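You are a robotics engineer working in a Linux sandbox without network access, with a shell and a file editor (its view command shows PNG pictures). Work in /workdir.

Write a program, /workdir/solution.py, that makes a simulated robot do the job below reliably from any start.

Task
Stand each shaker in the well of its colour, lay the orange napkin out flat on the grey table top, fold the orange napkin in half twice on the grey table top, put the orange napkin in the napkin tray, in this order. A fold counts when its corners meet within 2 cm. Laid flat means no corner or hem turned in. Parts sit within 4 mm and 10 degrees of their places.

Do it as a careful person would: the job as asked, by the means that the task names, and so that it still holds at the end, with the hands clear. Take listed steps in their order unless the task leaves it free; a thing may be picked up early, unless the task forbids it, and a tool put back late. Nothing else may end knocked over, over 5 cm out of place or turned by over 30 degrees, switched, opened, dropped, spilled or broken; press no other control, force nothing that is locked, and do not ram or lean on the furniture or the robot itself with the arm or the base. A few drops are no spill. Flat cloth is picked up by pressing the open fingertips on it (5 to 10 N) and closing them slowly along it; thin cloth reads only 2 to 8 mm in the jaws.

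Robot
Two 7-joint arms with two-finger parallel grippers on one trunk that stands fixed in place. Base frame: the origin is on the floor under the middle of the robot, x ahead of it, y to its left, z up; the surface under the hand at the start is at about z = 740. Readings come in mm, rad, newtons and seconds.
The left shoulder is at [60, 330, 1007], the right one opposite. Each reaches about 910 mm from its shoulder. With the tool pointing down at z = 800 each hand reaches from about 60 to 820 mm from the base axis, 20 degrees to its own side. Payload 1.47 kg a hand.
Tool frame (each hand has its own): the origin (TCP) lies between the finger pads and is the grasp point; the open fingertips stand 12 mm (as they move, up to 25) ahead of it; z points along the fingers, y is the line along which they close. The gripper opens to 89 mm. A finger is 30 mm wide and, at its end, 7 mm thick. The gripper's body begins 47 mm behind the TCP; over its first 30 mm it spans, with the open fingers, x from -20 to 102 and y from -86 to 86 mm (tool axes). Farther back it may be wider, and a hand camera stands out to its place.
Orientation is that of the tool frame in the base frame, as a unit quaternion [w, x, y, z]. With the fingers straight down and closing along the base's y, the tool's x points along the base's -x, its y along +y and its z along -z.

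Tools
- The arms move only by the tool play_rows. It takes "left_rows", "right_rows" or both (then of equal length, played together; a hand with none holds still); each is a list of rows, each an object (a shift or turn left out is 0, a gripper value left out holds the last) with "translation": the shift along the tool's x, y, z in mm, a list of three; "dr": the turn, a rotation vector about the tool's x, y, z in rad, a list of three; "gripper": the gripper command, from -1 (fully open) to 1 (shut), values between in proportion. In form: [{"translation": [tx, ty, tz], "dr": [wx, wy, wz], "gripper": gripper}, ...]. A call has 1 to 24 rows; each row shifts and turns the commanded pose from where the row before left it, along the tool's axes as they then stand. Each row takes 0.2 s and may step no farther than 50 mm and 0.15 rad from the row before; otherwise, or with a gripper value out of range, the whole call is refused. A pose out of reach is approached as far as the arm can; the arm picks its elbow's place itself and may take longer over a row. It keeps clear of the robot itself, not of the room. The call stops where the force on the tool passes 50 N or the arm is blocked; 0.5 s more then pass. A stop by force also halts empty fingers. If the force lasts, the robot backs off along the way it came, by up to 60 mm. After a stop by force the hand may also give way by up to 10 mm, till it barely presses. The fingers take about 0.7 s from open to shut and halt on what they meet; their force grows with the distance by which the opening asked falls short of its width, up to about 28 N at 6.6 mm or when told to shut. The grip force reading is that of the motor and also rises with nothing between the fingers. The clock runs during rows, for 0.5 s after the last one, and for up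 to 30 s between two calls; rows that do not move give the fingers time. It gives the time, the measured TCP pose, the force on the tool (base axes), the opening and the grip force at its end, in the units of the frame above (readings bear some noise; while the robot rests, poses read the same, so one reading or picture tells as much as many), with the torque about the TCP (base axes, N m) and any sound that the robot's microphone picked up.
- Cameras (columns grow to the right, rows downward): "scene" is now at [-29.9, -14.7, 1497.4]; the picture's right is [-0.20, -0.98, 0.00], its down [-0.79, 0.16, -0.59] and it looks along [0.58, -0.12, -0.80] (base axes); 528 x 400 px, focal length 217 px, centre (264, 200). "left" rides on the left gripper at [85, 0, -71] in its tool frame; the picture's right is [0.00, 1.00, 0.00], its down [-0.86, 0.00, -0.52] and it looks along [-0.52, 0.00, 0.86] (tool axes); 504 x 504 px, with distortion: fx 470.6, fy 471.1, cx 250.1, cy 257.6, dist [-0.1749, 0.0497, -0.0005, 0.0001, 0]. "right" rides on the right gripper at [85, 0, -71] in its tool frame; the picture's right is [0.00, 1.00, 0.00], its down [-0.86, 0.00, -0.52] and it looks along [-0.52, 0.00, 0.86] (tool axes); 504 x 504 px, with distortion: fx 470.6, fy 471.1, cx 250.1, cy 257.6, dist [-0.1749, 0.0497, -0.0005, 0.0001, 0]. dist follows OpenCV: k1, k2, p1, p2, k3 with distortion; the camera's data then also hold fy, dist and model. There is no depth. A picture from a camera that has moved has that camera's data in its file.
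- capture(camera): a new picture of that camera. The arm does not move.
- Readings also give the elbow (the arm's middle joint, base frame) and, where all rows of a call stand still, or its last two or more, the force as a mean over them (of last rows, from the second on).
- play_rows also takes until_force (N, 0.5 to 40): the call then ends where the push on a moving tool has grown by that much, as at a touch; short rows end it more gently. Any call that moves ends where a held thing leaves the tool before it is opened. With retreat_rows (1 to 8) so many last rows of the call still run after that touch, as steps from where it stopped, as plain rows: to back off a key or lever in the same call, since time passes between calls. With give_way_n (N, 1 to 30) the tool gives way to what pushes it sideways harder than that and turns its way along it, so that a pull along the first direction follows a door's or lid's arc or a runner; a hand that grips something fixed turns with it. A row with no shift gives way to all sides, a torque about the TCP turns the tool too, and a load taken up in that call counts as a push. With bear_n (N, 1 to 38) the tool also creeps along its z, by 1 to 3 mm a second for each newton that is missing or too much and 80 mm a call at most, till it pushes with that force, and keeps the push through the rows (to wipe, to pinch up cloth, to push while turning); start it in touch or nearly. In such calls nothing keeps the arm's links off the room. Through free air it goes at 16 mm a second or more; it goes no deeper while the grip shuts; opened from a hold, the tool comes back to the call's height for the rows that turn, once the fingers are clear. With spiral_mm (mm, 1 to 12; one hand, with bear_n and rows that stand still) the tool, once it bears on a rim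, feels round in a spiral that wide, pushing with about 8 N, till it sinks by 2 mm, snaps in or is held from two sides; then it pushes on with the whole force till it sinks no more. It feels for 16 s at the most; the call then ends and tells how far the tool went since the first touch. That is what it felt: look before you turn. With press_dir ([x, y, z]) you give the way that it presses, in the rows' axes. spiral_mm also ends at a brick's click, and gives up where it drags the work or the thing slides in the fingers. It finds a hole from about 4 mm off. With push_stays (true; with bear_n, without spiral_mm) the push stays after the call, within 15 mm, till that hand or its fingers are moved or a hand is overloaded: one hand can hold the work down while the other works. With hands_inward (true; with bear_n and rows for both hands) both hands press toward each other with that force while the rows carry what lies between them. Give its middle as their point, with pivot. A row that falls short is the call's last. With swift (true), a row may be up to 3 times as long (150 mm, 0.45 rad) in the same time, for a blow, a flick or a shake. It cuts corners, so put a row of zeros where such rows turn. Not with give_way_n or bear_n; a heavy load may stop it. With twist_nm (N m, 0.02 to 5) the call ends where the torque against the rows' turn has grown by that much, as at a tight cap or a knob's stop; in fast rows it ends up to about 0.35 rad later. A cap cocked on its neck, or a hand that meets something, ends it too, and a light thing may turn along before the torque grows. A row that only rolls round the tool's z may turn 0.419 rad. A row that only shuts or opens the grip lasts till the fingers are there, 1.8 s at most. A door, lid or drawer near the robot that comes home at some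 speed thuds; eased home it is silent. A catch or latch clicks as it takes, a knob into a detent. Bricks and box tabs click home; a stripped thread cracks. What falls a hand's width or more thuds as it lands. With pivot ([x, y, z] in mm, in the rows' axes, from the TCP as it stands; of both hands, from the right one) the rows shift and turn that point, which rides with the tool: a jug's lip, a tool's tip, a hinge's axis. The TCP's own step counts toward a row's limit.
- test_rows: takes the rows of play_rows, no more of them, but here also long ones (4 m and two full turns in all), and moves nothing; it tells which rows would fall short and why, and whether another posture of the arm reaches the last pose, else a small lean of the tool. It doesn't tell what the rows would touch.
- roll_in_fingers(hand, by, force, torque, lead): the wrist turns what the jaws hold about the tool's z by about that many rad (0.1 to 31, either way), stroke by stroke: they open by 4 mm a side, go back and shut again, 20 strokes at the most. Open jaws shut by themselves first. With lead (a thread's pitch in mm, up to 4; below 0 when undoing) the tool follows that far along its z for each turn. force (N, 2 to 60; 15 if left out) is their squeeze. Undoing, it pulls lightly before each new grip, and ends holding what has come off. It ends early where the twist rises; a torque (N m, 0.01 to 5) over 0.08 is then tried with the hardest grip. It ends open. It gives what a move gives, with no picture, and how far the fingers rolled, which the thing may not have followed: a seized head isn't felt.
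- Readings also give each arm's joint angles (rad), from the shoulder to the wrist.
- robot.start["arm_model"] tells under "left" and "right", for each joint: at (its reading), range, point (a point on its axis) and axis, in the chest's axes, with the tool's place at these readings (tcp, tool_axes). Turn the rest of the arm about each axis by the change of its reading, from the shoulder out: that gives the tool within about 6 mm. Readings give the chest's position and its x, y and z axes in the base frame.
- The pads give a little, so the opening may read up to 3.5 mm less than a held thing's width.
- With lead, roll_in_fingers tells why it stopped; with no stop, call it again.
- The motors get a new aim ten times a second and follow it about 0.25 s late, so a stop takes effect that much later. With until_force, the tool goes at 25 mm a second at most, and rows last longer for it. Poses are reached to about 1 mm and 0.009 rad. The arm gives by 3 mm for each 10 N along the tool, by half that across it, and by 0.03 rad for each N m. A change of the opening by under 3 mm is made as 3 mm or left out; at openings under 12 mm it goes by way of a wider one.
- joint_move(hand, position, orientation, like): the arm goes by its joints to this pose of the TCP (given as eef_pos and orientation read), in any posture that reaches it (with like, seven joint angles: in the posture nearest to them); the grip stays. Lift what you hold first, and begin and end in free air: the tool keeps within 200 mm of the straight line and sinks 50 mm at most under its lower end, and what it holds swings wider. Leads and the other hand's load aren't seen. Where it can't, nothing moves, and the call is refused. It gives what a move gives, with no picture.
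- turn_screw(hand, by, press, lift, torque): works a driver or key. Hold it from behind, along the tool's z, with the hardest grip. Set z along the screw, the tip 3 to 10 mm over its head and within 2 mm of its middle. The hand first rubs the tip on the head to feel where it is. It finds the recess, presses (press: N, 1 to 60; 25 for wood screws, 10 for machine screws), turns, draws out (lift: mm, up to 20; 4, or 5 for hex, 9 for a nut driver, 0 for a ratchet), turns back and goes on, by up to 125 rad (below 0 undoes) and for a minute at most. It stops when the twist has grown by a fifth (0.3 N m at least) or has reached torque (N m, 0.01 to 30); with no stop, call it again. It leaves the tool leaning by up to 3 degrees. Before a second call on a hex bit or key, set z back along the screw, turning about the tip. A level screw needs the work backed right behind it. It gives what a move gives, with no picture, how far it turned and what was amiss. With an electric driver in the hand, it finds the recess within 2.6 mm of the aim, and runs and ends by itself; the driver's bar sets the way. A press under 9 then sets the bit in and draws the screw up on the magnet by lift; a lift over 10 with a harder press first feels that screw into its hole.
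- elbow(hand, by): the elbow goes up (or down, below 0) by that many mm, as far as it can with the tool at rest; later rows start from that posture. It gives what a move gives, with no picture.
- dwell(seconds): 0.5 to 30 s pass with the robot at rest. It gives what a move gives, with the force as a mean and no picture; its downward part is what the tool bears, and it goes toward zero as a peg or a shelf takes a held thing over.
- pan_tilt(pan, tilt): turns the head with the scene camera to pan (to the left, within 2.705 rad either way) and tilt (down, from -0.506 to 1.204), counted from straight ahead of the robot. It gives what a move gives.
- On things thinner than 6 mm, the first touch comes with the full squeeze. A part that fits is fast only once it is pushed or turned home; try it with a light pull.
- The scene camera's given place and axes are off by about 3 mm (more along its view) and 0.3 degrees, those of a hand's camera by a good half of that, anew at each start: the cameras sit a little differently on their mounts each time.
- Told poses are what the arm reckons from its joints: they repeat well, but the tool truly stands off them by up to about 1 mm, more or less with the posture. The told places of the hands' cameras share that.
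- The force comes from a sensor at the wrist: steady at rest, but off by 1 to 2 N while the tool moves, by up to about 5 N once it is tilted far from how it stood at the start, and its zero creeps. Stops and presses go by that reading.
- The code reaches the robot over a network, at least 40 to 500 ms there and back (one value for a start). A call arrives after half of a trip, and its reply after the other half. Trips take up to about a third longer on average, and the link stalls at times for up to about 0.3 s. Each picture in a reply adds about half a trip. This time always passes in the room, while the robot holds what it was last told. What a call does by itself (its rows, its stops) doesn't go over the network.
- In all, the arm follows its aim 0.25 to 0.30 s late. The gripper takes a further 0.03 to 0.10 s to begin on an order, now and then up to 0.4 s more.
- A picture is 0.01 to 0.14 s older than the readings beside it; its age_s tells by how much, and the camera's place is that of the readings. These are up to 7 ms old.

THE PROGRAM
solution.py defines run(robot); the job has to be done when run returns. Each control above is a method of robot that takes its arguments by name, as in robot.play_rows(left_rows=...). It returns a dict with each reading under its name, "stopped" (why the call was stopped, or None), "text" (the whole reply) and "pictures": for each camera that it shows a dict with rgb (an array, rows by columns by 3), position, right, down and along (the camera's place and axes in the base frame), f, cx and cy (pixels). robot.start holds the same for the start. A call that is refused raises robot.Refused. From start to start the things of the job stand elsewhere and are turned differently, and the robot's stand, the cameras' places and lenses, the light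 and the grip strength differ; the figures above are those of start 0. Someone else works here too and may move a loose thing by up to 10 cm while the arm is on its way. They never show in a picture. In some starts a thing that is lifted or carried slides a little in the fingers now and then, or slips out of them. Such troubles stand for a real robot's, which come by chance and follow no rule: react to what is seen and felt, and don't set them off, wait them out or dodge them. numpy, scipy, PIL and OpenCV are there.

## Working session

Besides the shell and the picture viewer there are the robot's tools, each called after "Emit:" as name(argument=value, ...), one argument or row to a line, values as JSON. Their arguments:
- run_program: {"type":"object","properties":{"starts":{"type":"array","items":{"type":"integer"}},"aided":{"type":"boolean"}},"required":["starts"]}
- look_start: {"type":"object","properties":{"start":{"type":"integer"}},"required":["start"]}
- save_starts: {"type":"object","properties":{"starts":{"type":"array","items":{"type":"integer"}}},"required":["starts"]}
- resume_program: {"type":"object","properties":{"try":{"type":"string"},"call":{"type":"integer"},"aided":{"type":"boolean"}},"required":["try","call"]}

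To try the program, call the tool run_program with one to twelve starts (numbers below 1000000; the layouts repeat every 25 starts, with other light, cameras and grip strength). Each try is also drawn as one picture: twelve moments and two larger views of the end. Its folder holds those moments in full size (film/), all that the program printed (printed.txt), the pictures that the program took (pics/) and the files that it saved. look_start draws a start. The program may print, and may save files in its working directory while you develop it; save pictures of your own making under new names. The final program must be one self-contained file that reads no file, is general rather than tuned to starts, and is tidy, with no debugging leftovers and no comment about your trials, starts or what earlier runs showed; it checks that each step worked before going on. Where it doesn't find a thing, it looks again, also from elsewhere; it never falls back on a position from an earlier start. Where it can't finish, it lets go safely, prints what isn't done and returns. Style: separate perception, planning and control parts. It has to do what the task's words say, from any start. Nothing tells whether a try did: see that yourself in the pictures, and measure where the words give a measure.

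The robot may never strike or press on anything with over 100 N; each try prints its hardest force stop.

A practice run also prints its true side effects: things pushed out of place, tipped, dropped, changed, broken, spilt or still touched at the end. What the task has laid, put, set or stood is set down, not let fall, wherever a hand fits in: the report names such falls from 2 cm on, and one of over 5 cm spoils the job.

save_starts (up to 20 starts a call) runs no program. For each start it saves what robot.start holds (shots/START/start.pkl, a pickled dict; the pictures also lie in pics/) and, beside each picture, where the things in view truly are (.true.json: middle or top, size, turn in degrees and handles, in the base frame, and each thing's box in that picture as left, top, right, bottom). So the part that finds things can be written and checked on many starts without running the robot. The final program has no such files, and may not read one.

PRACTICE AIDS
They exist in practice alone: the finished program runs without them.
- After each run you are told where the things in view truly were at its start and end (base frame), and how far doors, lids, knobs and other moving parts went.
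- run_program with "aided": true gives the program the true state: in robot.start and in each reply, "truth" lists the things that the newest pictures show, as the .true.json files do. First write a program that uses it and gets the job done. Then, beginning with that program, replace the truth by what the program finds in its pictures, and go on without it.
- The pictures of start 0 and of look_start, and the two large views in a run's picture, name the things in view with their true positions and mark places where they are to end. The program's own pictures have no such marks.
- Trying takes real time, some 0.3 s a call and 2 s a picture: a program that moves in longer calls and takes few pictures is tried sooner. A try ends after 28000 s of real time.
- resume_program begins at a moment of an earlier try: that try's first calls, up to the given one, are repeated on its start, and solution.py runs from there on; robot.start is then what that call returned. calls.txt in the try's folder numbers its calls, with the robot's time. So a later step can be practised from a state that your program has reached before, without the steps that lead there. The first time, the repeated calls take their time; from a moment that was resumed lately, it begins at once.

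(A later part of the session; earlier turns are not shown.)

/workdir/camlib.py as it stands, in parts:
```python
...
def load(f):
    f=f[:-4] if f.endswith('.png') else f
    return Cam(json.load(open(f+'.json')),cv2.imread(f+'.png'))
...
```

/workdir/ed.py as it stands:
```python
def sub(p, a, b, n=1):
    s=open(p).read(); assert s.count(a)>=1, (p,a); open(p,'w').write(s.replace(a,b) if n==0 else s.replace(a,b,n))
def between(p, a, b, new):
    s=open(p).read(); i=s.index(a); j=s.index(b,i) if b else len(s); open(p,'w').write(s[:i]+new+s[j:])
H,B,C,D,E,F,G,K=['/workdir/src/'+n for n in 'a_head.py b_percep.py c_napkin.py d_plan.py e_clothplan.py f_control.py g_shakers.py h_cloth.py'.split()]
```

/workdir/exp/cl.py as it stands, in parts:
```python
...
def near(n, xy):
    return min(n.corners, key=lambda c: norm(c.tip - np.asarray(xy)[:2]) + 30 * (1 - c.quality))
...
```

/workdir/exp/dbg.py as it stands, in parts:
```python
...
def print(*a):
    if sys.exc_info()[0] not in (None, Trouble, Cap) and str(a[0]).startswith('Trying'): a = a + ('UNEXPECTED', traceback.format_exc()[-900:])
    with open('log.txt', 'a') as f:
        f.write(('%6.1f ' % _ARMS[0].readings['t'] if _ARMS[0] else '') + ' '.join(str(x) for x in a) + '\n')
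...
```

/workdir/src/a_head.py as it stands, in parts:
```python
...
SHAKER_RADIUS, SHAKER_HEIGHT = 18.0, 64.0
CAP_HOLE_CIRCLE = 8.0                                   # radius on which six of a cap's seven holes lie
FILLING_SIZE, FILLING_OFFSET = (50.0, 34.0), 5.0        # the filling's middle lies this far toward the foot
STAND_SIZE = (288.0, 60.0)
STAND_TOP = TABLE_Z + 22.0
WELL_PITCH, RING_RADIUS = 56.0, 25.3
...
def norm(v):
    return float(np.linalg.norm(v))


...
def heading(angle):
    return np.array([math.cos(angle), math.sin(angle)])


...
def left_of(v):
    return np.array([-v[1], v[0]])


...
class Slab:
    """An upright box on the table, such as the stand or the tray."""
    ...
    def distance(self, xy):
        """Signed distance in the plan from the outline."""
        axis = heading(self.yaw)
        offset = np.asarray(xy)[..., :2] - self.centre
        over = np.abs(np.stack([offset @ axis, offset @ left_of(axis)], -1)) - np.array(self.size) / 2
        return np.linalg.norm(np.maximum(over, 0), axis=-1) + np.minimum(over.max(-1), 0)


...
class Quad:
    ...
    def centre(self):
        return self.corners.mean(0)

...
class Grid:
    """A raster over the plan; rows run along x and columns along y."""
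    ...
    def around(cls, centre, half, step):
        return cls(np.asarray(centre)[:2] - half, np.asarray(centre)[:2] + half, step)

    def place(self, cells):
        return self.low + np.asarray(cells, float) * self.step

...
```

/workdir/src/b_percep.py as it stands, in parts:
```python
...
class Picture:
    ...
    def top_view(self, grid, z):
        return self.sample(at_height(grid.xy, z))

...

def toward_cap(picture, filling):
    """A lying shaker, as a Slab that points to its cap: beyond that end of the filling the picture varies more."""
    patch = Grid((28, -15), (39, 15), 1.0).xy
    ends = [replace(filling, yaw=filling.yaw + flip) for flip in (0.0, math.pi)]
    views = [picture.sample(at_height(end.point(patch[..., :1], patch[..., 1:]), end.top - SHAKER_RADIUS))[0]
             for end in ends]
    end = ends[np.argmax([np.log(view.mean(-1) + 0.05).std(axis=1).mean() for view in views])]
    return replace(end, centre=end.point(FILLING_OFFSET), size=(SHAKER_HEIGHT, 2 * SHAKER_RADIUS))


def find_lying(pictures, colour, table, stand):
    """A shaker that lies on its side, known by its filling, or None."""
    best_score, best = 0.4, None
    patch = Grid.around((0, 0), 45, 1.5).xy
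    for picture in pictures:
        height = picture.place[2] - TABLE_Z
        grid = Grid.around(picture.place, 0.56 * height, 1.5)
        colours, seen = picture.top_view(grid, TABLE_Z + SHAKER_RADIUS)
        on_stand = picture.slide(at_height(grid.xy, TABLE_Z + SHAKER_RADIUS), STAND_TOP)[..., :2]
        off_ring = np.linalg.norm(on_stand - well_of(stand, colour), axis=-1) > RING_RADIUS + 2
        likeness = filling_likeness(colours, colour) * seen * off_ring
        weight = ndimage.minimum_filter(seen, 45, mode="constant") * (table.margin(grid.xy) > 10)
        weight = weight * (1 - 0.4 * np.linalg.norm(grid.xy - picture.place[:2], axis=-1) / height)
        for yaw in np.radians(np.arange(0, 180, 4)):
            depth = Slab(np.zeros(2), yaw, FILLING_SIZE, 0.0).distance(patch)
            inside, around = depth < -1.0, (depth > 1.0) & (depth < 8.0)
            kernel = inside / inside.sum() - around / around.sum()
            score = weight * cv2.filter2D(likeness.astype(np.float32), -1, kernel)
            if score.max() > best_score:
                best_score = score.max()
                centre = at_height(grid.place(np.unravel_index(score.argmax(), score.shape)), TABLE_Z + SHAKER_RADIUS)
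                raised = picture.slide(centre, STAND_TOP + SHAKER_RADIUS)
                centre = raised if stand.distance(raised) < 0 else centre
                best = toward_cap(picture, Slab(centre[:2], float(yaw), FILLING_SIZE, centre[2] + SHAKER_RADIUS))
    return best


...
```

View /workdir/m0.png

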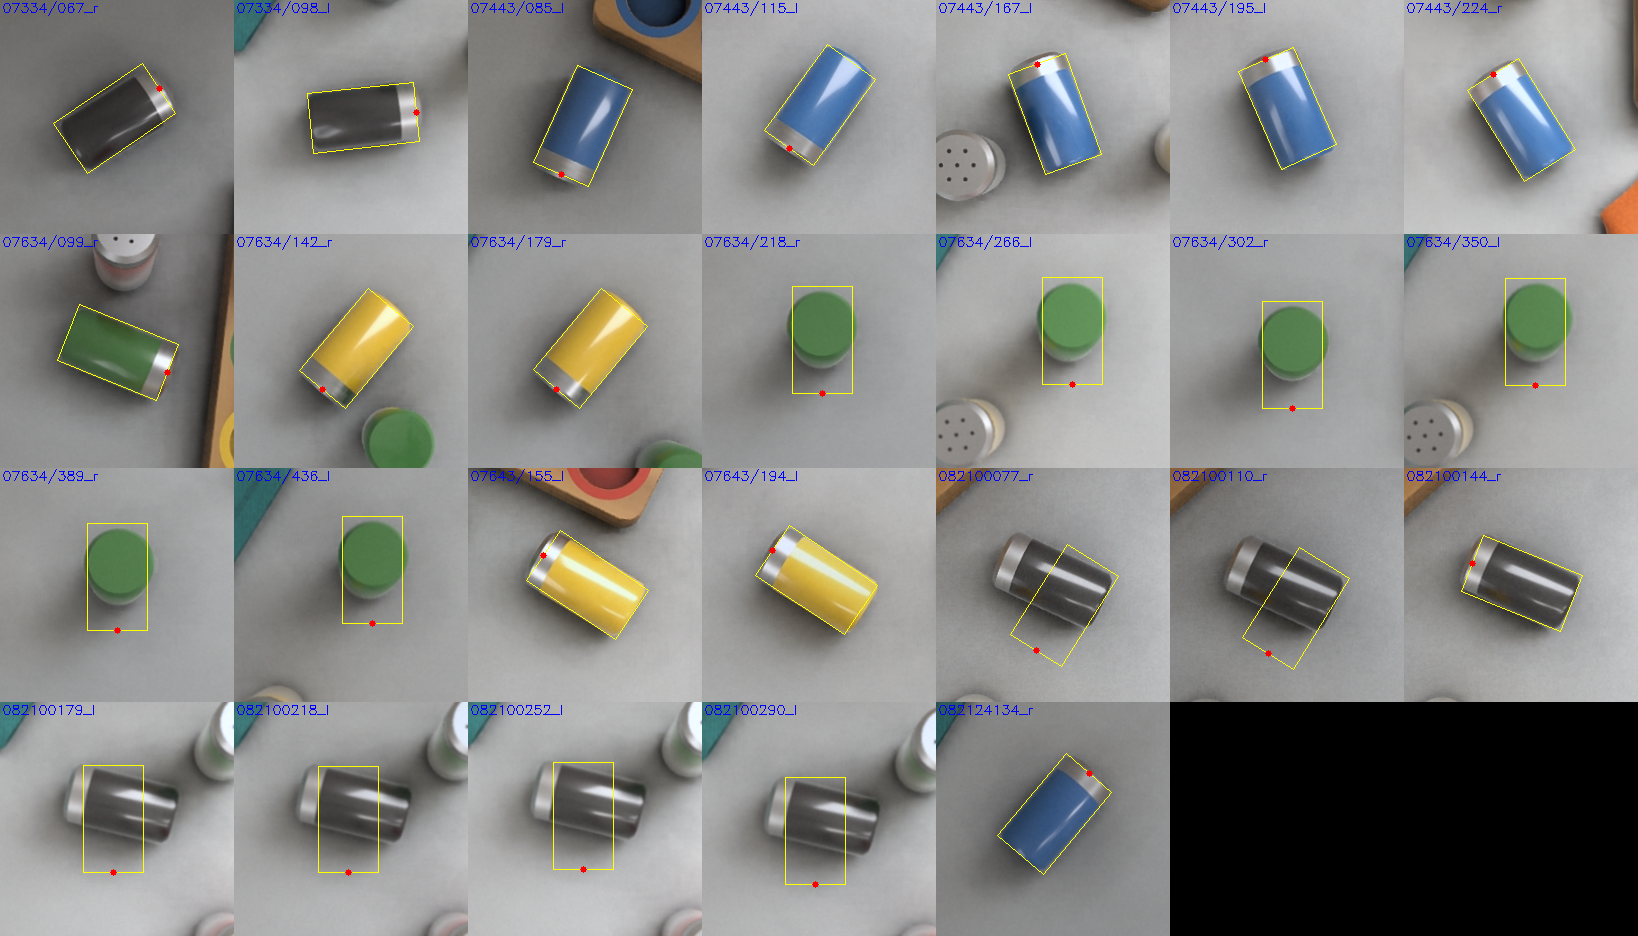

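```bash
cd /workdir; python3 - <<'EOF'
from ed import *
sub(B,'''def toward_cap(picture, filling):''','''def fit_edges(picture, filling):
    """A lying shaker's filling, placed anew by its sharp edges; a shadow may be as dark, but its edges are soft."""
    grid, patch = Grid.around(filling.centre, 56, 1.0), Grid.around((0, 0), 36, 1.0).xy
    logs = np.log(picture.top_view(grid, filling.top - SHAKER_RADIUS)[0] + 0.05)
    slopes = np.stack(np.gradient(cv2.GaussianBlur(logs, (0, 0), 1.0) - cv2.GaussianBlur(logs, (0, 0), 5.0), axis=(0, 1)), -1)
    fits = []
    for yaw in np.radians(np.arange(0, 180, 2)):
        axes = (heading(yaw), left_of(heading(yaw)))
        ends, sides = (np.linalg.norm(slopes @ axis, axis=-1) for axis in axes)
        along, across = (np.abs(patch @ axis) for axis in axes)
        kernel = (np.exp(-(across - SHAKER_RADIUS) ** 2 / 2) * (along < 24.0)
                  - np.exp(-(along - FILLING_ENDS) ** 2 / 6) * (across < 14.0))
        score = cv2.matchTemplate(np.tanh((sides - ends) / 0.08).astype(np.float32), kernel.astype(np.float32), cv2.TM_CCORR)
        fits.append((score.max(), yaw, *np.unravel_index(score.argmax(), score.shape)))
    _, yaw, *cell = max(fits)
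    return replace(filling, centre=grid.place(cell) + 36.0, yaw=float(yaw))


def toward_cap(picture, filling):''')
sub(B,'''best = toward_cap(picture, Slab(centre[:2], float(yaw), FILLING_SIZE, centre[2] + SHAKER_RADIUS))
    return best''','''best = picture, Slab(centre[:2], float(yaw), FILLING_SIZE, centre[2] + SHAKER_RADIUS)
    return best and toward_cap(best[0], fit_edges(*best))''')
sub(B,'FILLING_ENDS','27.5')
EOF
time python3 t80.py
```

```text
073_start34/pics/067_right black [829.2 -98.6] 302
073_start34/pics/098_left black [463.   30.8] 276
074_start43/pics/085_left blue [838.4 267.6] 156
074_start43/pics/115_left blue [502.9  30.3] 146
074_start43/pics/167_left blue [711.6  75.8] 22
074_start43/pics/195_left blue [502.2  32.9] 24
074_start43/pics/224_right blue [588.2  -1.6] 34
076_start34/pics/099_right green [648.1 -97.8] 246
076_start34/pics/142_right yellow [479.4 -30.5] 140
076_start34/pics/179_right yellow [499.8  -5.8] 140
076_start34/pics/218_right green [430.9 -54.4] 68
076_start34/pics/266_left green [494.    6.2] 150
076_start34/pics/302_right green [557.  -53.8] 142
076_start34/pics/350_left green [494.1   6.6] 152
076_start34/pics/389_right green [449.6 -59.7] 76
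076_start34/pics/436_left green [524.5   7.2] 146
076_start43/pics/155_left yellow [738.1  35.3] 58
076_start43/pics/194_left yellow [500.   31.9] 58
082_start100/pics/077_right black [ 694.9 -120.1] 66
082_start100/pics/110_right black [ 695.9 -120.5] 66
082_start100/pics/144_right black [ 696.  -120.5] 66
082_start100/pics/179_left black [464.5  22.2] 256
082_start100/pics/218_left black [464.1  22.3] 256
082_start100/pics/252_left black [464.   21.7] 256
082_start100/pics/290_left black [464.3  21.9] 256
082_start124/pics/134_right blue [511.5  -3.8] 318
real	0m25.675s
user	0m25.764s
sys	0m0.092s
```

View /workdir/m0.png

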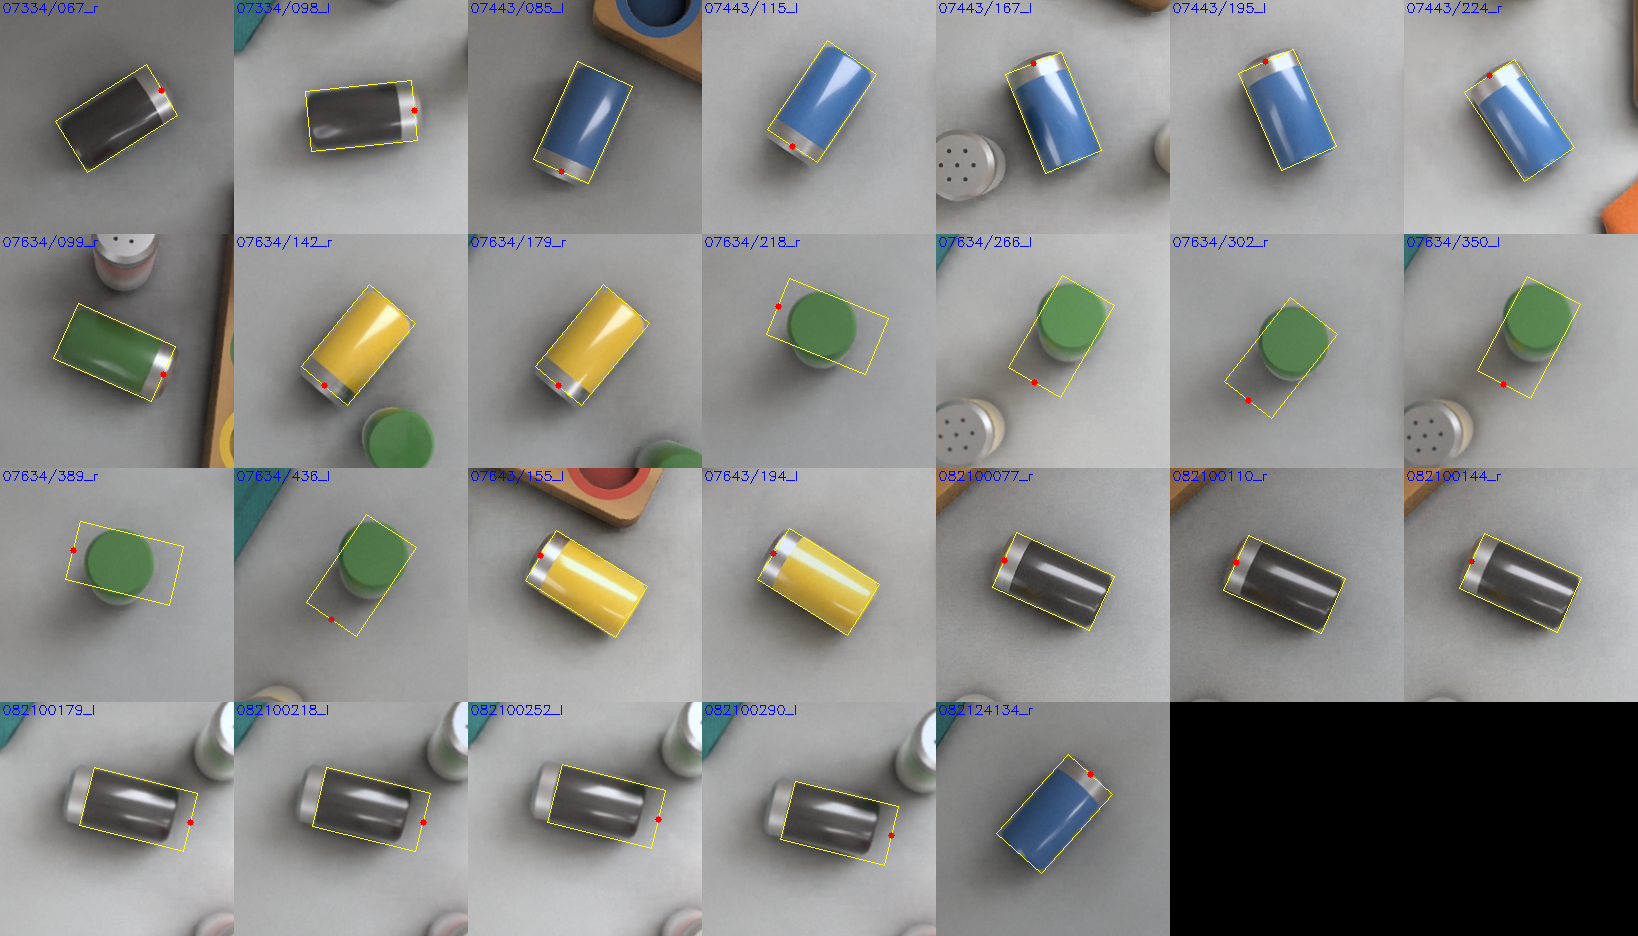

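```bash
cd /workdir; python3 - <<'EOF'
from ed import *
between(B,'def fit_edges(','def find_lying(','''def fit_lying(picture, near):
    """A lying shaker, as a Slab that points to its cap, by its sharp edges; a shadow may be as dark, but is soft."""
    reach = 42.0
    grid, patch = Grid.around(near, reach + 22.0, 1.0), Grid.around((0, 0), reach, 1.0).xy
    logs = np.log(picture.top_view(grid, near[2])[0] + 0.05)
    sharp = cv2.GaussianBlur(logs, (0, 0), 1.0) - cv2.GaussianBlur(logs, (0, 0), 5.0)
    slopes, fits = np.stack(np.gradient(sharp, axis=(0, 1)), -1), []
    for yaw in np.radians(np.arange(0, 360, 2)):
        axes = (heading(yaw), left_of(heading(yaw)))
        crosswise, lengthwise = (np.linalg.norm(slopes @ axis, axis=-1) for axis in axes)
        along, across = patch @ axes[0], np.abs(patch @ axes[1])
        sides = np.exp(-(across - SHAKER_RADIUS) ** 2 / 2) * (np.abs(along) < SHAKER_HEIGHT / 2 - 2.0)
        ends = sum(np.exp(-(along - edge) ** 2 / 6) for edge in CROSS_EDGES) * (across < SHAKER_RADIUS - 4.0)
        edges = np.tanh((lengthwise - crosswise) / 0.08)
        score = cv2.matchTemplate(edges.astype(np.float32), (sides - ends).astype(np.float32), cv2.TM_CCORR)
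        fits.append((score.max(), float(yaw), *np.unravel_index(score.argmax(), score.shape)))
    _, yaw, *cell = max(fits)
    return Slab(grid.place(cell) + reach, yaw, (SHAKER_HEIGHT, 2 * SHAKER_RADIUS), near[2] + SHAKER_RADIUS)


''')
sub(B,'''                centre = raised if stand.distance(raised) < 0 else centre
                best = picture, Slab(centre[:2], float(yaw), FILLING_SIZE, centre[2] + SHAKER_RADIUS)
    return best and toward_cap(best[0], fit_edges(*best))''','''                best = picture, raised if stand.distance(raised) < 0 else centre
    return best and fit_lying(*best)''')
sub(H,'''FILLING_SIZE, FILLING_OFFSET = (50.0, 34.0), 5.0        # the filling's middle lies this far toward the foot
''','''FILLING_SIZE, FILLING_OFFSET = (50.0, 34.0), 5.0        # the filling's middle lies this far toward the foot
CROSS_EDGES = (-32.5, 23.0, 33.0)                       # a lying shaker's foot and its cap's two rims, from its middle
''')
EOF
time python3 t80.py
```

```text
073_start34/pics/067_right black [829.5 -98.4] 302
073_start34/pics/098_left black [462.5  30.8] 276
074_start43/pics/085_left blue [838.  267.6] 156
074_start43/pics/115_left blue [502.   30.5] 146
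074_start43/pics/167_left blue [712.   75.9] 22
074_start43/pics/195_left blue [502.6  32.8] 22
074_start43/pics/224_right blue [588.   -2.4] 32
076_start34/pics/099_right green [648.1 -98.2] 246
076_start34/pics/142_right yellow [478.2 -29.8] 138
076_start34/pics/179_right yellow [499.6  -5. ] 140
076_start34/pics/218_right green [436. -53.] 158
076_start34/pics/266_left green [510.4  -3.3] 150
076_start34/pics/302_right green [564.9 -64.9] 48
076_start34/pics/350_left green [511.5  -1.8] 154
076_start34/pics/389_right green [453.4 -56.6] 184
076_start34/pics/436_left green [540.7  -3.6] 146
076_start43/pics/155_left yellow [738.5  36.1] 58
076_start43/pics/194_left yellow [500.4  32.7] 58
082_start100/pics/077_right black [ 694.8 -119.7] 64
082_start100/pics/110_right black [ 695.9 -120.1] 66
082_start100/pics/144_right black [ 696. -120.] 64
082_start100/pics/179_left black [466.7  32.1] 76
082_start100/pics/218_left black [466.3  31.2] 76
082_start100/pics/252_left black [467.2  31.6] 76
082_start100/pics/290_left black [467.5  31.8] 76
082_start124/pics/134_right blue [511.8  -3.4] 318
real	0m39.961s
user	0m40.055s
sys	0m0.088s
```

View /workdir/m0.png

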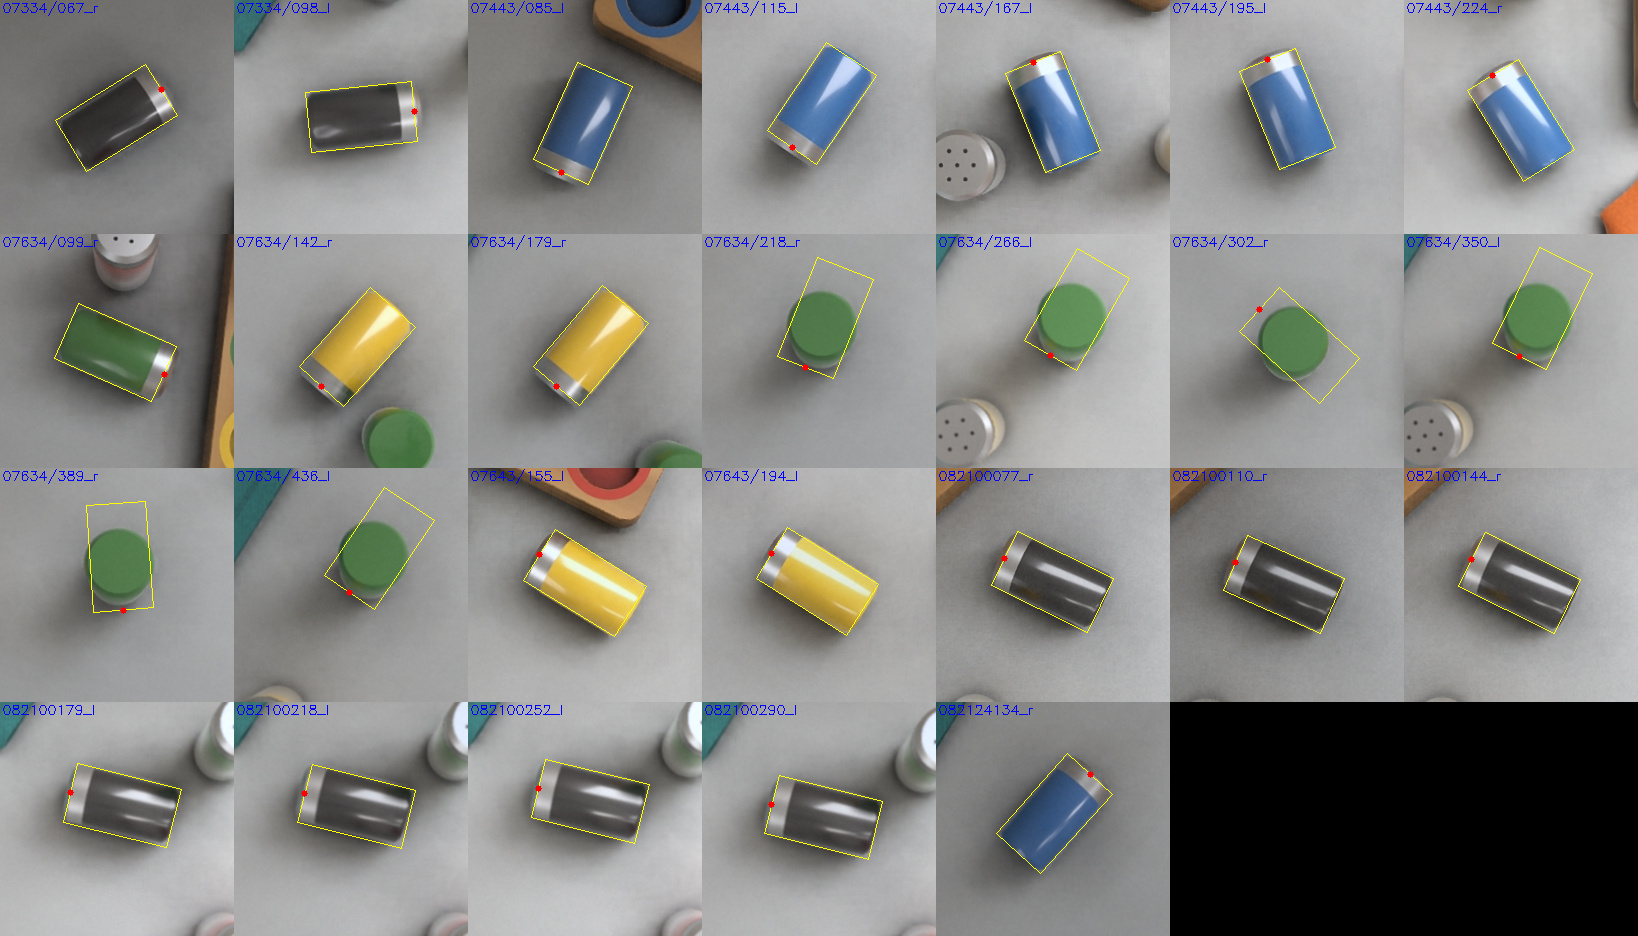

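```bash
cd /workdir; for d in runs/081_start*; do echo $d; grep -A40 "> put_in_tray" $d/log.txt | grep -E "trailing_angle|true angle|TRUTH|find_tray" | cut -c1-190 | head -12; done 2>&1 | head -130
```

```text
runs/081_start75
 441.9 = trailing_angle 0.47225337352731955
 441.9    TRUTH tow [ 476.1 -258.6] [[340, -210, 743], [338, -201, 743], [339, -211, 745], [341, -212, 742]] 0.23 801.0 sides [9, 10, 4, 2] diag 2 11
 441.9    true angle 0.43
 445.0 = trailing_angle 0.3320800397971655
 445.0    TRUTH tow [ 520.4 -302.3] [[383, -235, 743], [381, -226, 743], [382, -236, 746], [383, -237, 742]] 0.23 807.0 sides [9, 10, 4, 2] diag 3 11
 445.0    true angle 0.32
 447.9 = trailing_angle 0.16360323469648774
 447.9    TRUTH tow [ 563.  -344.5] [[433, -248, 741], [436, -238, 741], [435, -247, 742], [433, -250, 741]] 0.23 807.0 sides [10, 9, 4, 2] diag 2 12
 447.9    true angle 0.13
 460.3 = find_tray Slab(centre=array([ 586., -368.]), yaw=0.0, size=(196.0, 196.0), top=764.0)
 460.3    TRUTH  [[510, -310, 750], [515, -301, 750], [514, -309, 751], [509, -312, 750]] 0.26 762.0 sides [10, 8, 6, 2] diag 4 13
 473.1 = find_tray Slab(centre=array([ 585., -368.]), yaw=0.0, size=(196.0, 196.0), top=764.0)
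runs/081_start83
 490.4 = trailing_angle 0.39365273309512183
 490.4    TRUTH tow [ 530.1 -256.3] [[401, -187, 741], [397, -185, 741], [396, -192, 745], [401, -190, 741]] 0.24 794.0 sides [4, 8, 7, 3] diag 8 6
 490.4    true angle 0.31
 493.8 = trailing_angle 0.3191321333014985
 493.8    TRUTH tow [ 573.4 -299.8] [[440, -222, 741], [436, -220, 741], [435, -227, 745], [440, -225, 741]] 0.24 801.0 sides [4, 8, 7, 3] diag 8 6
 493.8    true angle 0.27
 497.0 = trailing_angle 0.12274287277715379
 497.0    TRUTH tow [ 615.7 -343.3] [[497, -235, 741], [494, -233, 741], [491, -237, 744], [496, -238, 741]] 0.23 801.0 sides [4, 6, 6, 3] diag 7 5
 497.0    true angle 0.06
 510.5 = find_tray Slab(centre=array([ 642., -368.]), yaw=0.0, size=(196.0, 196.0), top=764.0)
 510.5    TRUTH  [[575, -295, 746], [577, -294, 746], [576, -296, 751], [573, -298, 746]] 0.26 761.0 sides [2, 5, 6, 4] diag 5 6
 522.6 = find_tray Slab(centre=array([ 640., -367.]), yaw=0.0, size=(196.0, 196.0), top=764.0)
runs/081_start85
 490.7 = trailing_angle -0.23998420706809664
 490.7    TRUTH tow [ 476.5 -259.2] [[397, -121, 742], [402, -120, 741], [401, -129, 750], [400, -126, 741]] 0.25 794.0 sides [5, 13, 10, 6] diag 12 6
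 490.7    true angle -0.27
 494.1 = trailing_angle -0.1270877763543563
 494.1    TRUTH tow [ 520.7 -302.6] [[426, -173, 742], [431, -172, 741], [431, -180, 750], [429, -178, 741]] 0.25 801.0 sides [5, 12, 9, 6] diag 12 6
 494.1    true angle -0.16
 497.1 = trailing_angle -0.046268191961974736
 497.1    TRUTH tow [ 564.4 -345.5] [[456, -224, 741], [459, -222, 741], [460, -228, 749], [459, -228, 741]] 0.24 800.0 sides [4, 10, 8, 5] diag 10 6
 497.1    true angle -0.06
 513.3 = find_tray Slab(centre=array([ 589., -371.]), yaw=0.0, size=(196.0, 196.0), top=764.0)
 513.3    TRUTH  [[520, -299, 747], [524, -299, 748], [525, -308, 756], [521, -301, 746]] 0.26 761.0 sides [4, 12, 13, 2] diag 14 4
 527.4 = find_tray Slab(centre=array([ 588., -371.]), yaw=0.0, size=(196.0, 196.0), top=764.0)
runs/081_start86
 488.7 = trailing_angle -0.2756000544902668
 488.7    TRUTH tow [ 480.1 -256.6] [[397, -127, 741], [399, -124, 742], [396, -134, 751], [395, -130, 741]] 0.25 791.0 sides [4, 14, 11, 4] diag 12 7
 488.7    true angle -0.21
 491.3 = trailing_angle -0.10674252373071136
 491.3    TRUTH tow [ 524.6 -299.9] [[418, -185, 741], [420, -182, 742], [418, -192, 750], [417, -188, 741]] 0.25 796.0 sides [4, 13, 10, 3] diag 11 7
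 491.3    true angle -0.03
 493.7 = trailing_angle -0.03945245414316423
 493.7    TRUTH tow [ 567.3 -343.4] [[452, -241, 741], [454, -238, 741], [449, -247, 747], [451, -244, 741]] 0.23 797.0 sides [4, 12, 7, 3] diag 9 7
 493.7    true angle 0.07
 505.5 = find_tray Slab(centre=array([ 591., -367.]), yaw=0.0, size=(196.0, 196.0), top=764.0)
 505.5    TRUTH  [[516, -315, 746], [516, -315, 748], [515, -324, 756], [514, -316, 746]] 0.26 760.0 sides [2, 12, 13, 2] diag 13 3
 516.0 = find_tray Slab(centre=array([ 589., -367.]), yaw=0.0, size=(196.0, 196.0), top=764.0)
runs/081_start87
 524.0 = trailing_angle -0.1434726345873374
 524.0    TRUTH tow [ 498.3 -361.1] [[403, -237, 741], [401, -239, 742], [401, -246, 753], [405, -241, 741]] 0.25 790.0 sides [3, 13, 14, 4] diag 15 5
 524.0    true angle -0.11
 527.3 = trailing_angle -0.030669297012031915
 527.3    TRUTH tow [ 543.1 -405.5] [[434, -289, 741], [432, -292, 742], [432, -299, 753], [436, -294, 741]] 0.24 796.0 sides [4, 13, 14, 5] diag 16 5
 527.3    true angle -0.01
 530.3 = trailing_angle 0.009310211734502971
 530.3    TRUTH tow [ 584.7 -447.3] [[470, -337, 741], [468, -339, 741], [466, -343, 749], [471, -341, 741]] 0.24 797.0 sides [3, 9, 10, 4] diag 11 4
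 530.3    true angle 0.04
 543.9 = find_tray Slab(centre=array([ 609.2, -472.5]), yaw=0.03446909841300305, size=(196.0, 196.0), top=764.0)
 543.9    TRUTH  [[534, -415, 746], [533, -418, 747], [534, -426, 759], [533, -418, 746]] 0.27 759.0 sides [3, 14, 15, 3] diag 17 1
 557.2 = find_tray Slab(centre=array([ 608.9, -472.3]), yaw=0.0370201154540547, size=(196.0, 196.0), top=764.0)
runs/081_start88
 431.7 = trailing_angle -0.16909809889057703
 431.7    TRUTH tow [ 478.3 -257.8] [[395, -126, 741], [395, -126, 742], [394, -134, 751], [393, -130, 741]] 0.25 793.0 sides [1, 12, 11, 4] diag 13 5
 431.7    true angle -0.21
 434.7 = trailing_angle -0.06612170702616105
 434.7    TRUTH tow [ 522.8 -302.2] [[425, -178, 741], [425, -178, 742], [424, -186, 751], [423, -183, 741]] 0.24 798.0 sides [1, 12, 10, 5] diag 13 5
 434.7    true angle -0.10
 437.4 = trailing_angle -0.0374750782027613
 437.4    TRUTH tow [ 565.  -344.9] [[459, -228, 741], [459, -226, 741], [457, -231, 749], [457, -231, 741]] 0.24 799.0 sides [2, 10, 8, 4] diag 9 5
 437.4    true angle -0.04
 450.6 = find_tray Slab(centre=array([ 590., -369.]), yaw=0.0, size=(196.0, 196.0), top=764.0)
 450.6    TRUTH  [[517, -309, 746], [517, -308, 747], [518, -317, 756], [514, -310, 746]] 0.26 761.0 sides [1, 13, 13, 3] diag 13 4
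 462.7 = find_tray Slab(centre=array([ 589., -369.]), yaw=0.0, size=(196.0, 196.0), top=764.0)
runs/081_start89
 540.1 = trailing_angle 0.3940948889157787
 540.1    TRUTH tow [ 479.4 -256.2] [[350, -194, 742], [347, -189, 742], [352, -196, 744], [354, -194, 741]] 0.24 800.0 sides [6, 9, 4, 4] diag 3 9
 540.1    true angle 0.33
 543.1 = trailing_angle 0.2831809831172545
 543.1    TRUTH tow [ 522.3 -301. ] [[392, -225, 742], [389, -221, 742], [393, -227, 744], [396, -225, 741]] 0.23 806.0 sides [5, 7, 5, 4] diag 3 8
 543.1    true angle 0.25
 546.0 = trailing_angle 0.15487497471833445
 546.0    TRUTH tow [ 565.2 -342. ] [[440, -246, 741], [438, -241, 741], [442, -246, 743], [443, -247, 741]] 0.22 806.0 sides [5, 7, 2, 3] diag 3 8
 546.0    true angle 0.12
 558.6 = find_tray Slab(centre=array([ 591., -368.]), yaw=0.0, size=(196.0, 196.0), top=764.0)
 558.6    TRUTH  [[513, -307, 748], [518, -301, 748], [523, -306, 749], [511, -311, 747]] 0.26 760.0 sides [8, 7, 13, 5] diag 10 12
 571.0 = find_tray Slab(centre=array([ 591., -367.]), yaw=0.0, size=(196.0, 196.0), top=764.0)
runs/081_start90
 520.0 = trailing_angle 0.01559432484926715
 520.0    TRUTH tow [ 607.5 -227.8] [[519, -98, 741], [521, -99, 744], [521, -111, 750], [522, -103, 741]] 0.24 789.0 sides [4, 13, 12, 6] diag 16 5
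 520.0    true angle -0.01
 522.7 = trailing_angle 0.0023425011594753187
 522.7    TRUTH tow [ 643.3 -278.8] [[556, -145, 741], [558, -146, 744], [557, -158, 750], [559, -150, 741]] 0.24 795.0 sides [4, 13, 12, 6] diag 16 5
 522.7    true angle -0.03
 525.3 = trailing_angle -0.08176717351883278
 525.3    TRUTH tow [ 677.7 -327.6] [[596, -191, 741], [598, -191, 742], [596, -199, 751], [598, -194, 741]] 0.24 795.0 sides [2, 12, 11, 4] diag 13 3
 525.3    true angle -0.08
 541.2 = find_tray Slab(centre=array([ 698.6, -356.6]), yaw=-0.16514874446632088, size=(196.0, 196.0), top=764.0)
 541.2    TRUTH  [[646, -277, 747], [647, -278, 749], [646, -289, 756], [646, -278, 746]] 0.26 760.0 sides [2, 13, 15, 1] diag 15 3
 553.2 = find_tray Slab(centre=array([ 699.3, -356.4]), yaw=-0.16514874446632088, size=(196.0, 196.0), top=764.0)
runs/081_start92
 580.3 = find_tray Slab(centre=array([ 643.8, -341.9]), yaw=-0.04758309867060895, size=(196.0, 196.0), top=764.0)
 584.2    TRUTH  [[323, 69, 741], [320, 72, 741], [326, 76, 743], [328, 69, 751]] 0.27 754.0 sides [4, 7, 11, 11] diag 8 13
 604.9 = trailing_angle 0.33497430124977257
 604.9    TRUTH tow [ 532.8 -219. ] [[412, -163, 741], [407, -159, 741], [411, -154, 743], [414, -160, 750]] 0.23 799.0 sides [6, 7, 10, 10] diag 9 11
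 604.9    true angle 0.38
 607.6 = trailing_angle 0.21025350682049426
 607.6    TRUTH tow [ 573.9 -265.2] [[460, -189, 741], [456, -185, 741], [460, -180, 743], [463, -186, 750]] 0.22 804.0 sides [6, 7, 10, 10] diag 9 11
 607.6    true angle 0.22
 610.6 = trailing_angle 0.0200121120846255
 610.6    TRUTH tow [ 614.9 -309.4] [[512, -210, 741], [509, -208, 741], [514, -204, 742], [517, -205, 752]] 0.22 803.0 sides [4, 6, 10, 13] diag 6 14
 610.6    true angle 0.04
 622.5 = find_tray Slab(centre=array([ 643.5, -341.9]), yaw=-0.04995837204685083, size=(196.0, 196.0), top=764.0)
runs/081_start93
 562.3 = trailing_angle 0.4341858895105126
 562.3    TRUTH tow [577.7 -60.4] [[443, 2, 742], [439, -1, 743], [444, -10, 751], [446, -5, 741]] 0.24 798.0 sides [5, 13, 11, 8] diag 15 8
 562.3    true angle 0.39
 565.8 = trailing_angle 0.25748102881209833
 565.8    TRUTH tow [ 621.8 -104.1] [[485, -24, 742], [481, -27, 743], [486, -35, 750], [488, -31, 741]] 0.23 803.0 sides [5, 12, 10, 8] diag 14 8
 565.8    true angle 0.29
 568.9 = trailing_angle 0.05964593628334125
 568.9    TRUTH tow [ 665.  -145.9] [[545, -34, 742], [543, -34, 742], [544, -43, 747], [547, -42, 741]] 0.23 805.0 sides [2, 10, 7, 8] diag 10 9
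 568.9    true angle 0.06
 587.0 = find_tray Slab(centre=array([ 689., -171.]), yaw=0.0, size=(196.0, 196.0), top=764.0)
 587.0    TRUTH  [[621, -94, 746], [624, -96, 747], [626, -102, 756], [616, -103, 746]] 0.26 766.0 sides [4, 11, 14, 10] diag 14 11
 599.2 = find_tray Slab(centre=array([ 690., -170.]), yaw=0.0, size=(196.0, 196.0), top=764.0)
```

```bash
cd /workdir/runs; for s in 109 117 122 123; do ls 082_start$s/pics/*.png | tail -12 | tr '\n' ' '; echo; done
```

```text
082_start109/pics/967_right.png 082_start109/pics/968_right.png 082_start109/pics/970_scene.png 082_start109/pics/973_left.png 082_start109/pics/974_right.png 082_start109/pics/977_left.png 082_start109/pics/978_right.png 082_start109/pics/991_scene.png 082_start109/pics/994_left.png 082_start109/pics/995_right.png 082_start109/pics/998_left.png 082_start109/pics/999_right.png 
082_start117/pics/362_left.png 082_start117/pics/367_right.png 082_start117/pics/375_scene.png 082_start117/pics/378_scene.png 082_start117/pics/381_scene.png 082_start117/pics/391_right.png 082_start117/pics/392_right.png 082_start117/pics/394_scene.png 082_start117/pics/397_left.png 082_start117/pics/398_right.png 082_start117/pics/401_left.png 082_start117/pics/402_right.png 
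082_start122/pics/340_right.png 082_start122/pics/344_right.png 082_start122/pics/352_scene.png 082_start122/pics/355_scene.png 082_start122/pics/358_scene.png 082_start122/pics/368_right.png 082_start122/pics/369_right.png 082_start122/pics/371_scene.png 082_start122/pics/374_left.png 082_start122/pics/375_right.png 082_start122/pics/378_left.png 082_start122/pics/379_right.png 
082_start123/pics/351_left.png 082_start123/pics/356_right.png 082_start123/pics/365_scene.png 082_start123/pics/368_scene.png 082_start123/pics/371_scene.png 082_start123/pics/381_right.png 082_start123/pics/382_right.png 082_start123/pics/384_scene.png 082_start123/pics/387_left.png 082_start123/pics/388_right.png 082_start123/pics/391_left.png 082_start123/pics/392_right.png 
```

```bash
cd /workdir; cat > t81.py <<'EOF'
import cv2,numpy as np,glob,sys,json
rows=[]
for s in sys.argv[2:]:
    d=f'runs/{sys.argv[1]}_start{s}/pics/'
    fs=sorted(glob.glob(d+'*.png'),key=lambda f:int(f.split('/')[-1].split('_')[0]))
    # last triple of consecutive scene pictures
    idx=[i for i in range(len(fs)-2) if all('scene' in f for f in fs[i:i+3])]
    if not idx: print(s,'none'); continue
    i=idx[-1]; ims=[]
    for f in fs[i-2:i+5]:
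        im=cv2.imread(f)
        if 'scene' in f: im=cv2.resize(im[130:280,230:380] ,(250,250),interpolation=cv2.INTER_CUBIC)
        else: im=cv2.resize(im[60:400,82:422],(250,250),interpolation=cv2.INTER_AREA)
        cv2.putText(im,s+' '+f.split('/')[-1][:6],(2,12),0,0.45,(255,0,0),1); ims.append(im)
    rows.append(np.hstack(ims))
cv2.imwrite('m0.png',np.vstack(rows))
EOF
python3 t81.py 082 109 117 122 123
```

```text
(no output)
```

View /workdir/m0.png

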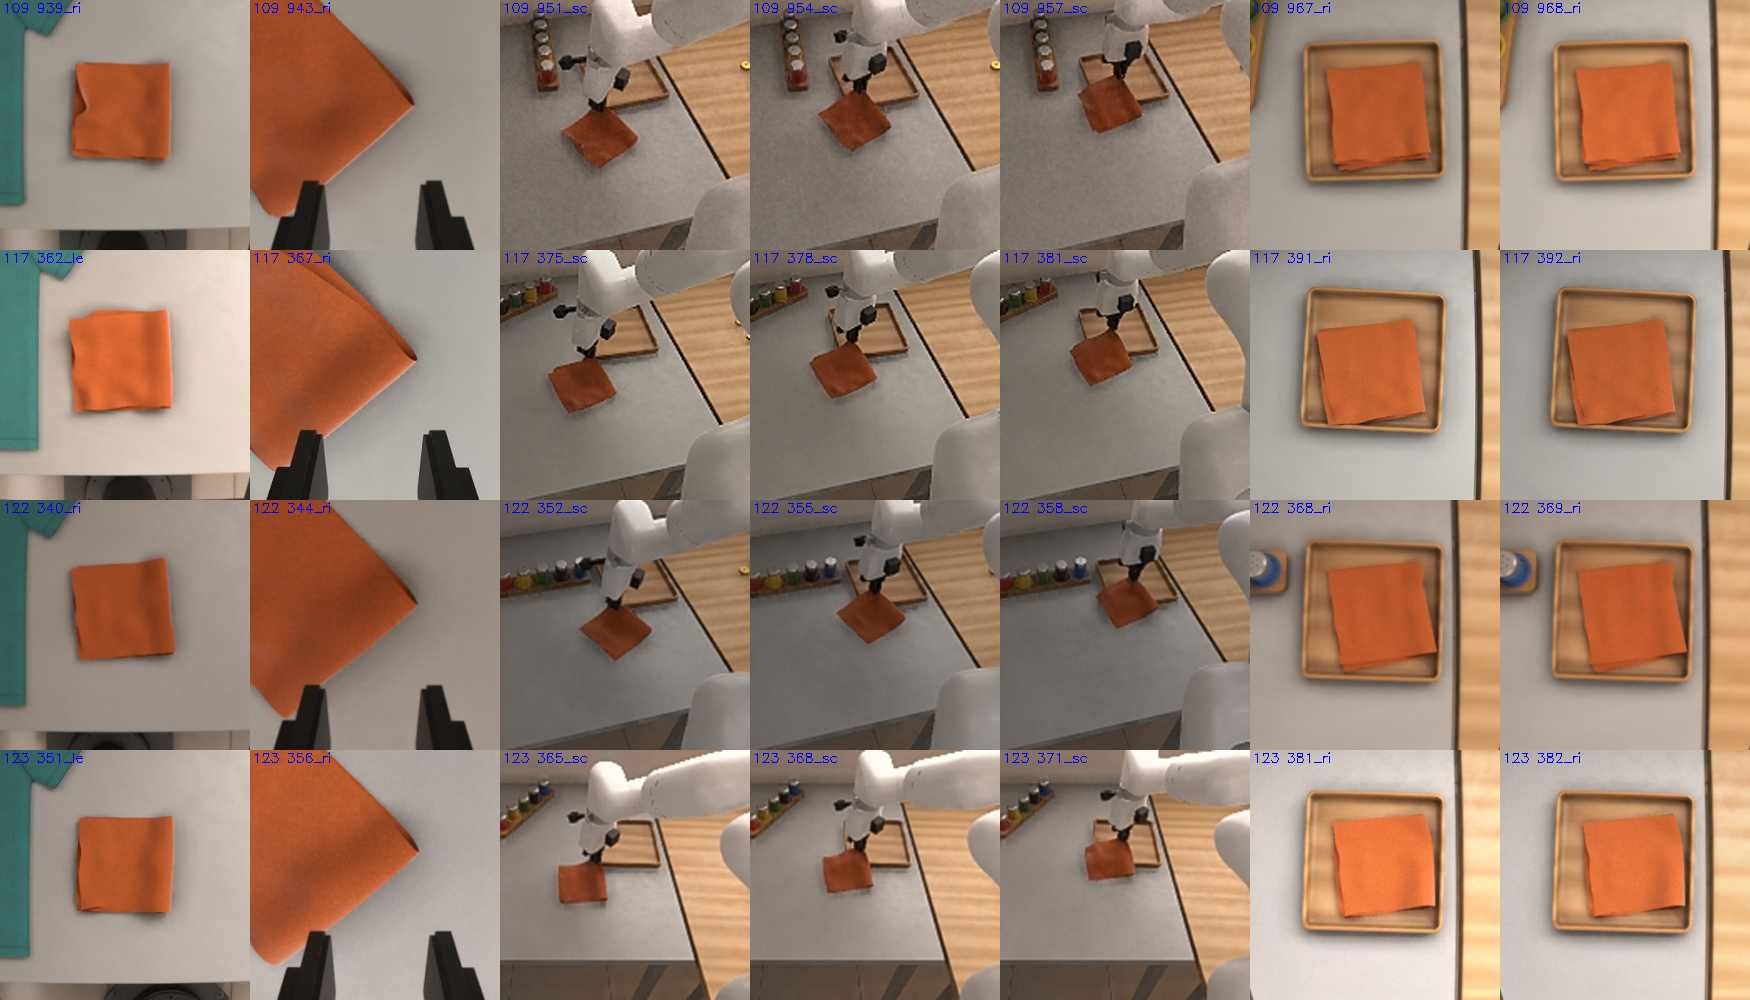

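```bash
cd /workdir; cat > t82.py <<'EOF'
import cv2,numpy as np,glob,sys,json
run=sys.argv[1]; lo=int(sys.argv[2]) if len(sys.argv)>2 else 0; out=sys.argv[3] if len(sys.argv)>3 else 'm0.png'
fs=sorted(glob.glob(f'runs/{run}/pics/*.png'),key=lambda f:int(f.split('/')[-1].split('_')[0]))
ims=[]
for f in fs:
    n=int(f.split('/')[-1].split('_')[0])
    if 'scene' in f or n<lo: continue
    d=json.load(open(f[:-4]+'.json'))
    if d['along'][2]<-0.99 and abs(d['position'][2]-1240)<8 and d['right'][1]<-0.98:
        im=cv2.resize(cv2.imread(f)[10:410,52:452],(200,200),interpolation=cv2.INTER_AREA)
        cv2.putText(im,f.split('/')[-1][:6],(2,12),0,0.45,(255,0,0),1); ims.append(im)
while len(ims)%9: ims.append(ims[0]*0)
cv2.imwrite(out,np.vstack([np.hstack(ims[i:i+9]) for i in range(0,len(ims),9)]))
EOF
python3 t82.py 082_start109 0 m0.png; python3 t82.py 082_start112 0 m1.png
```

```text
(no output)
```

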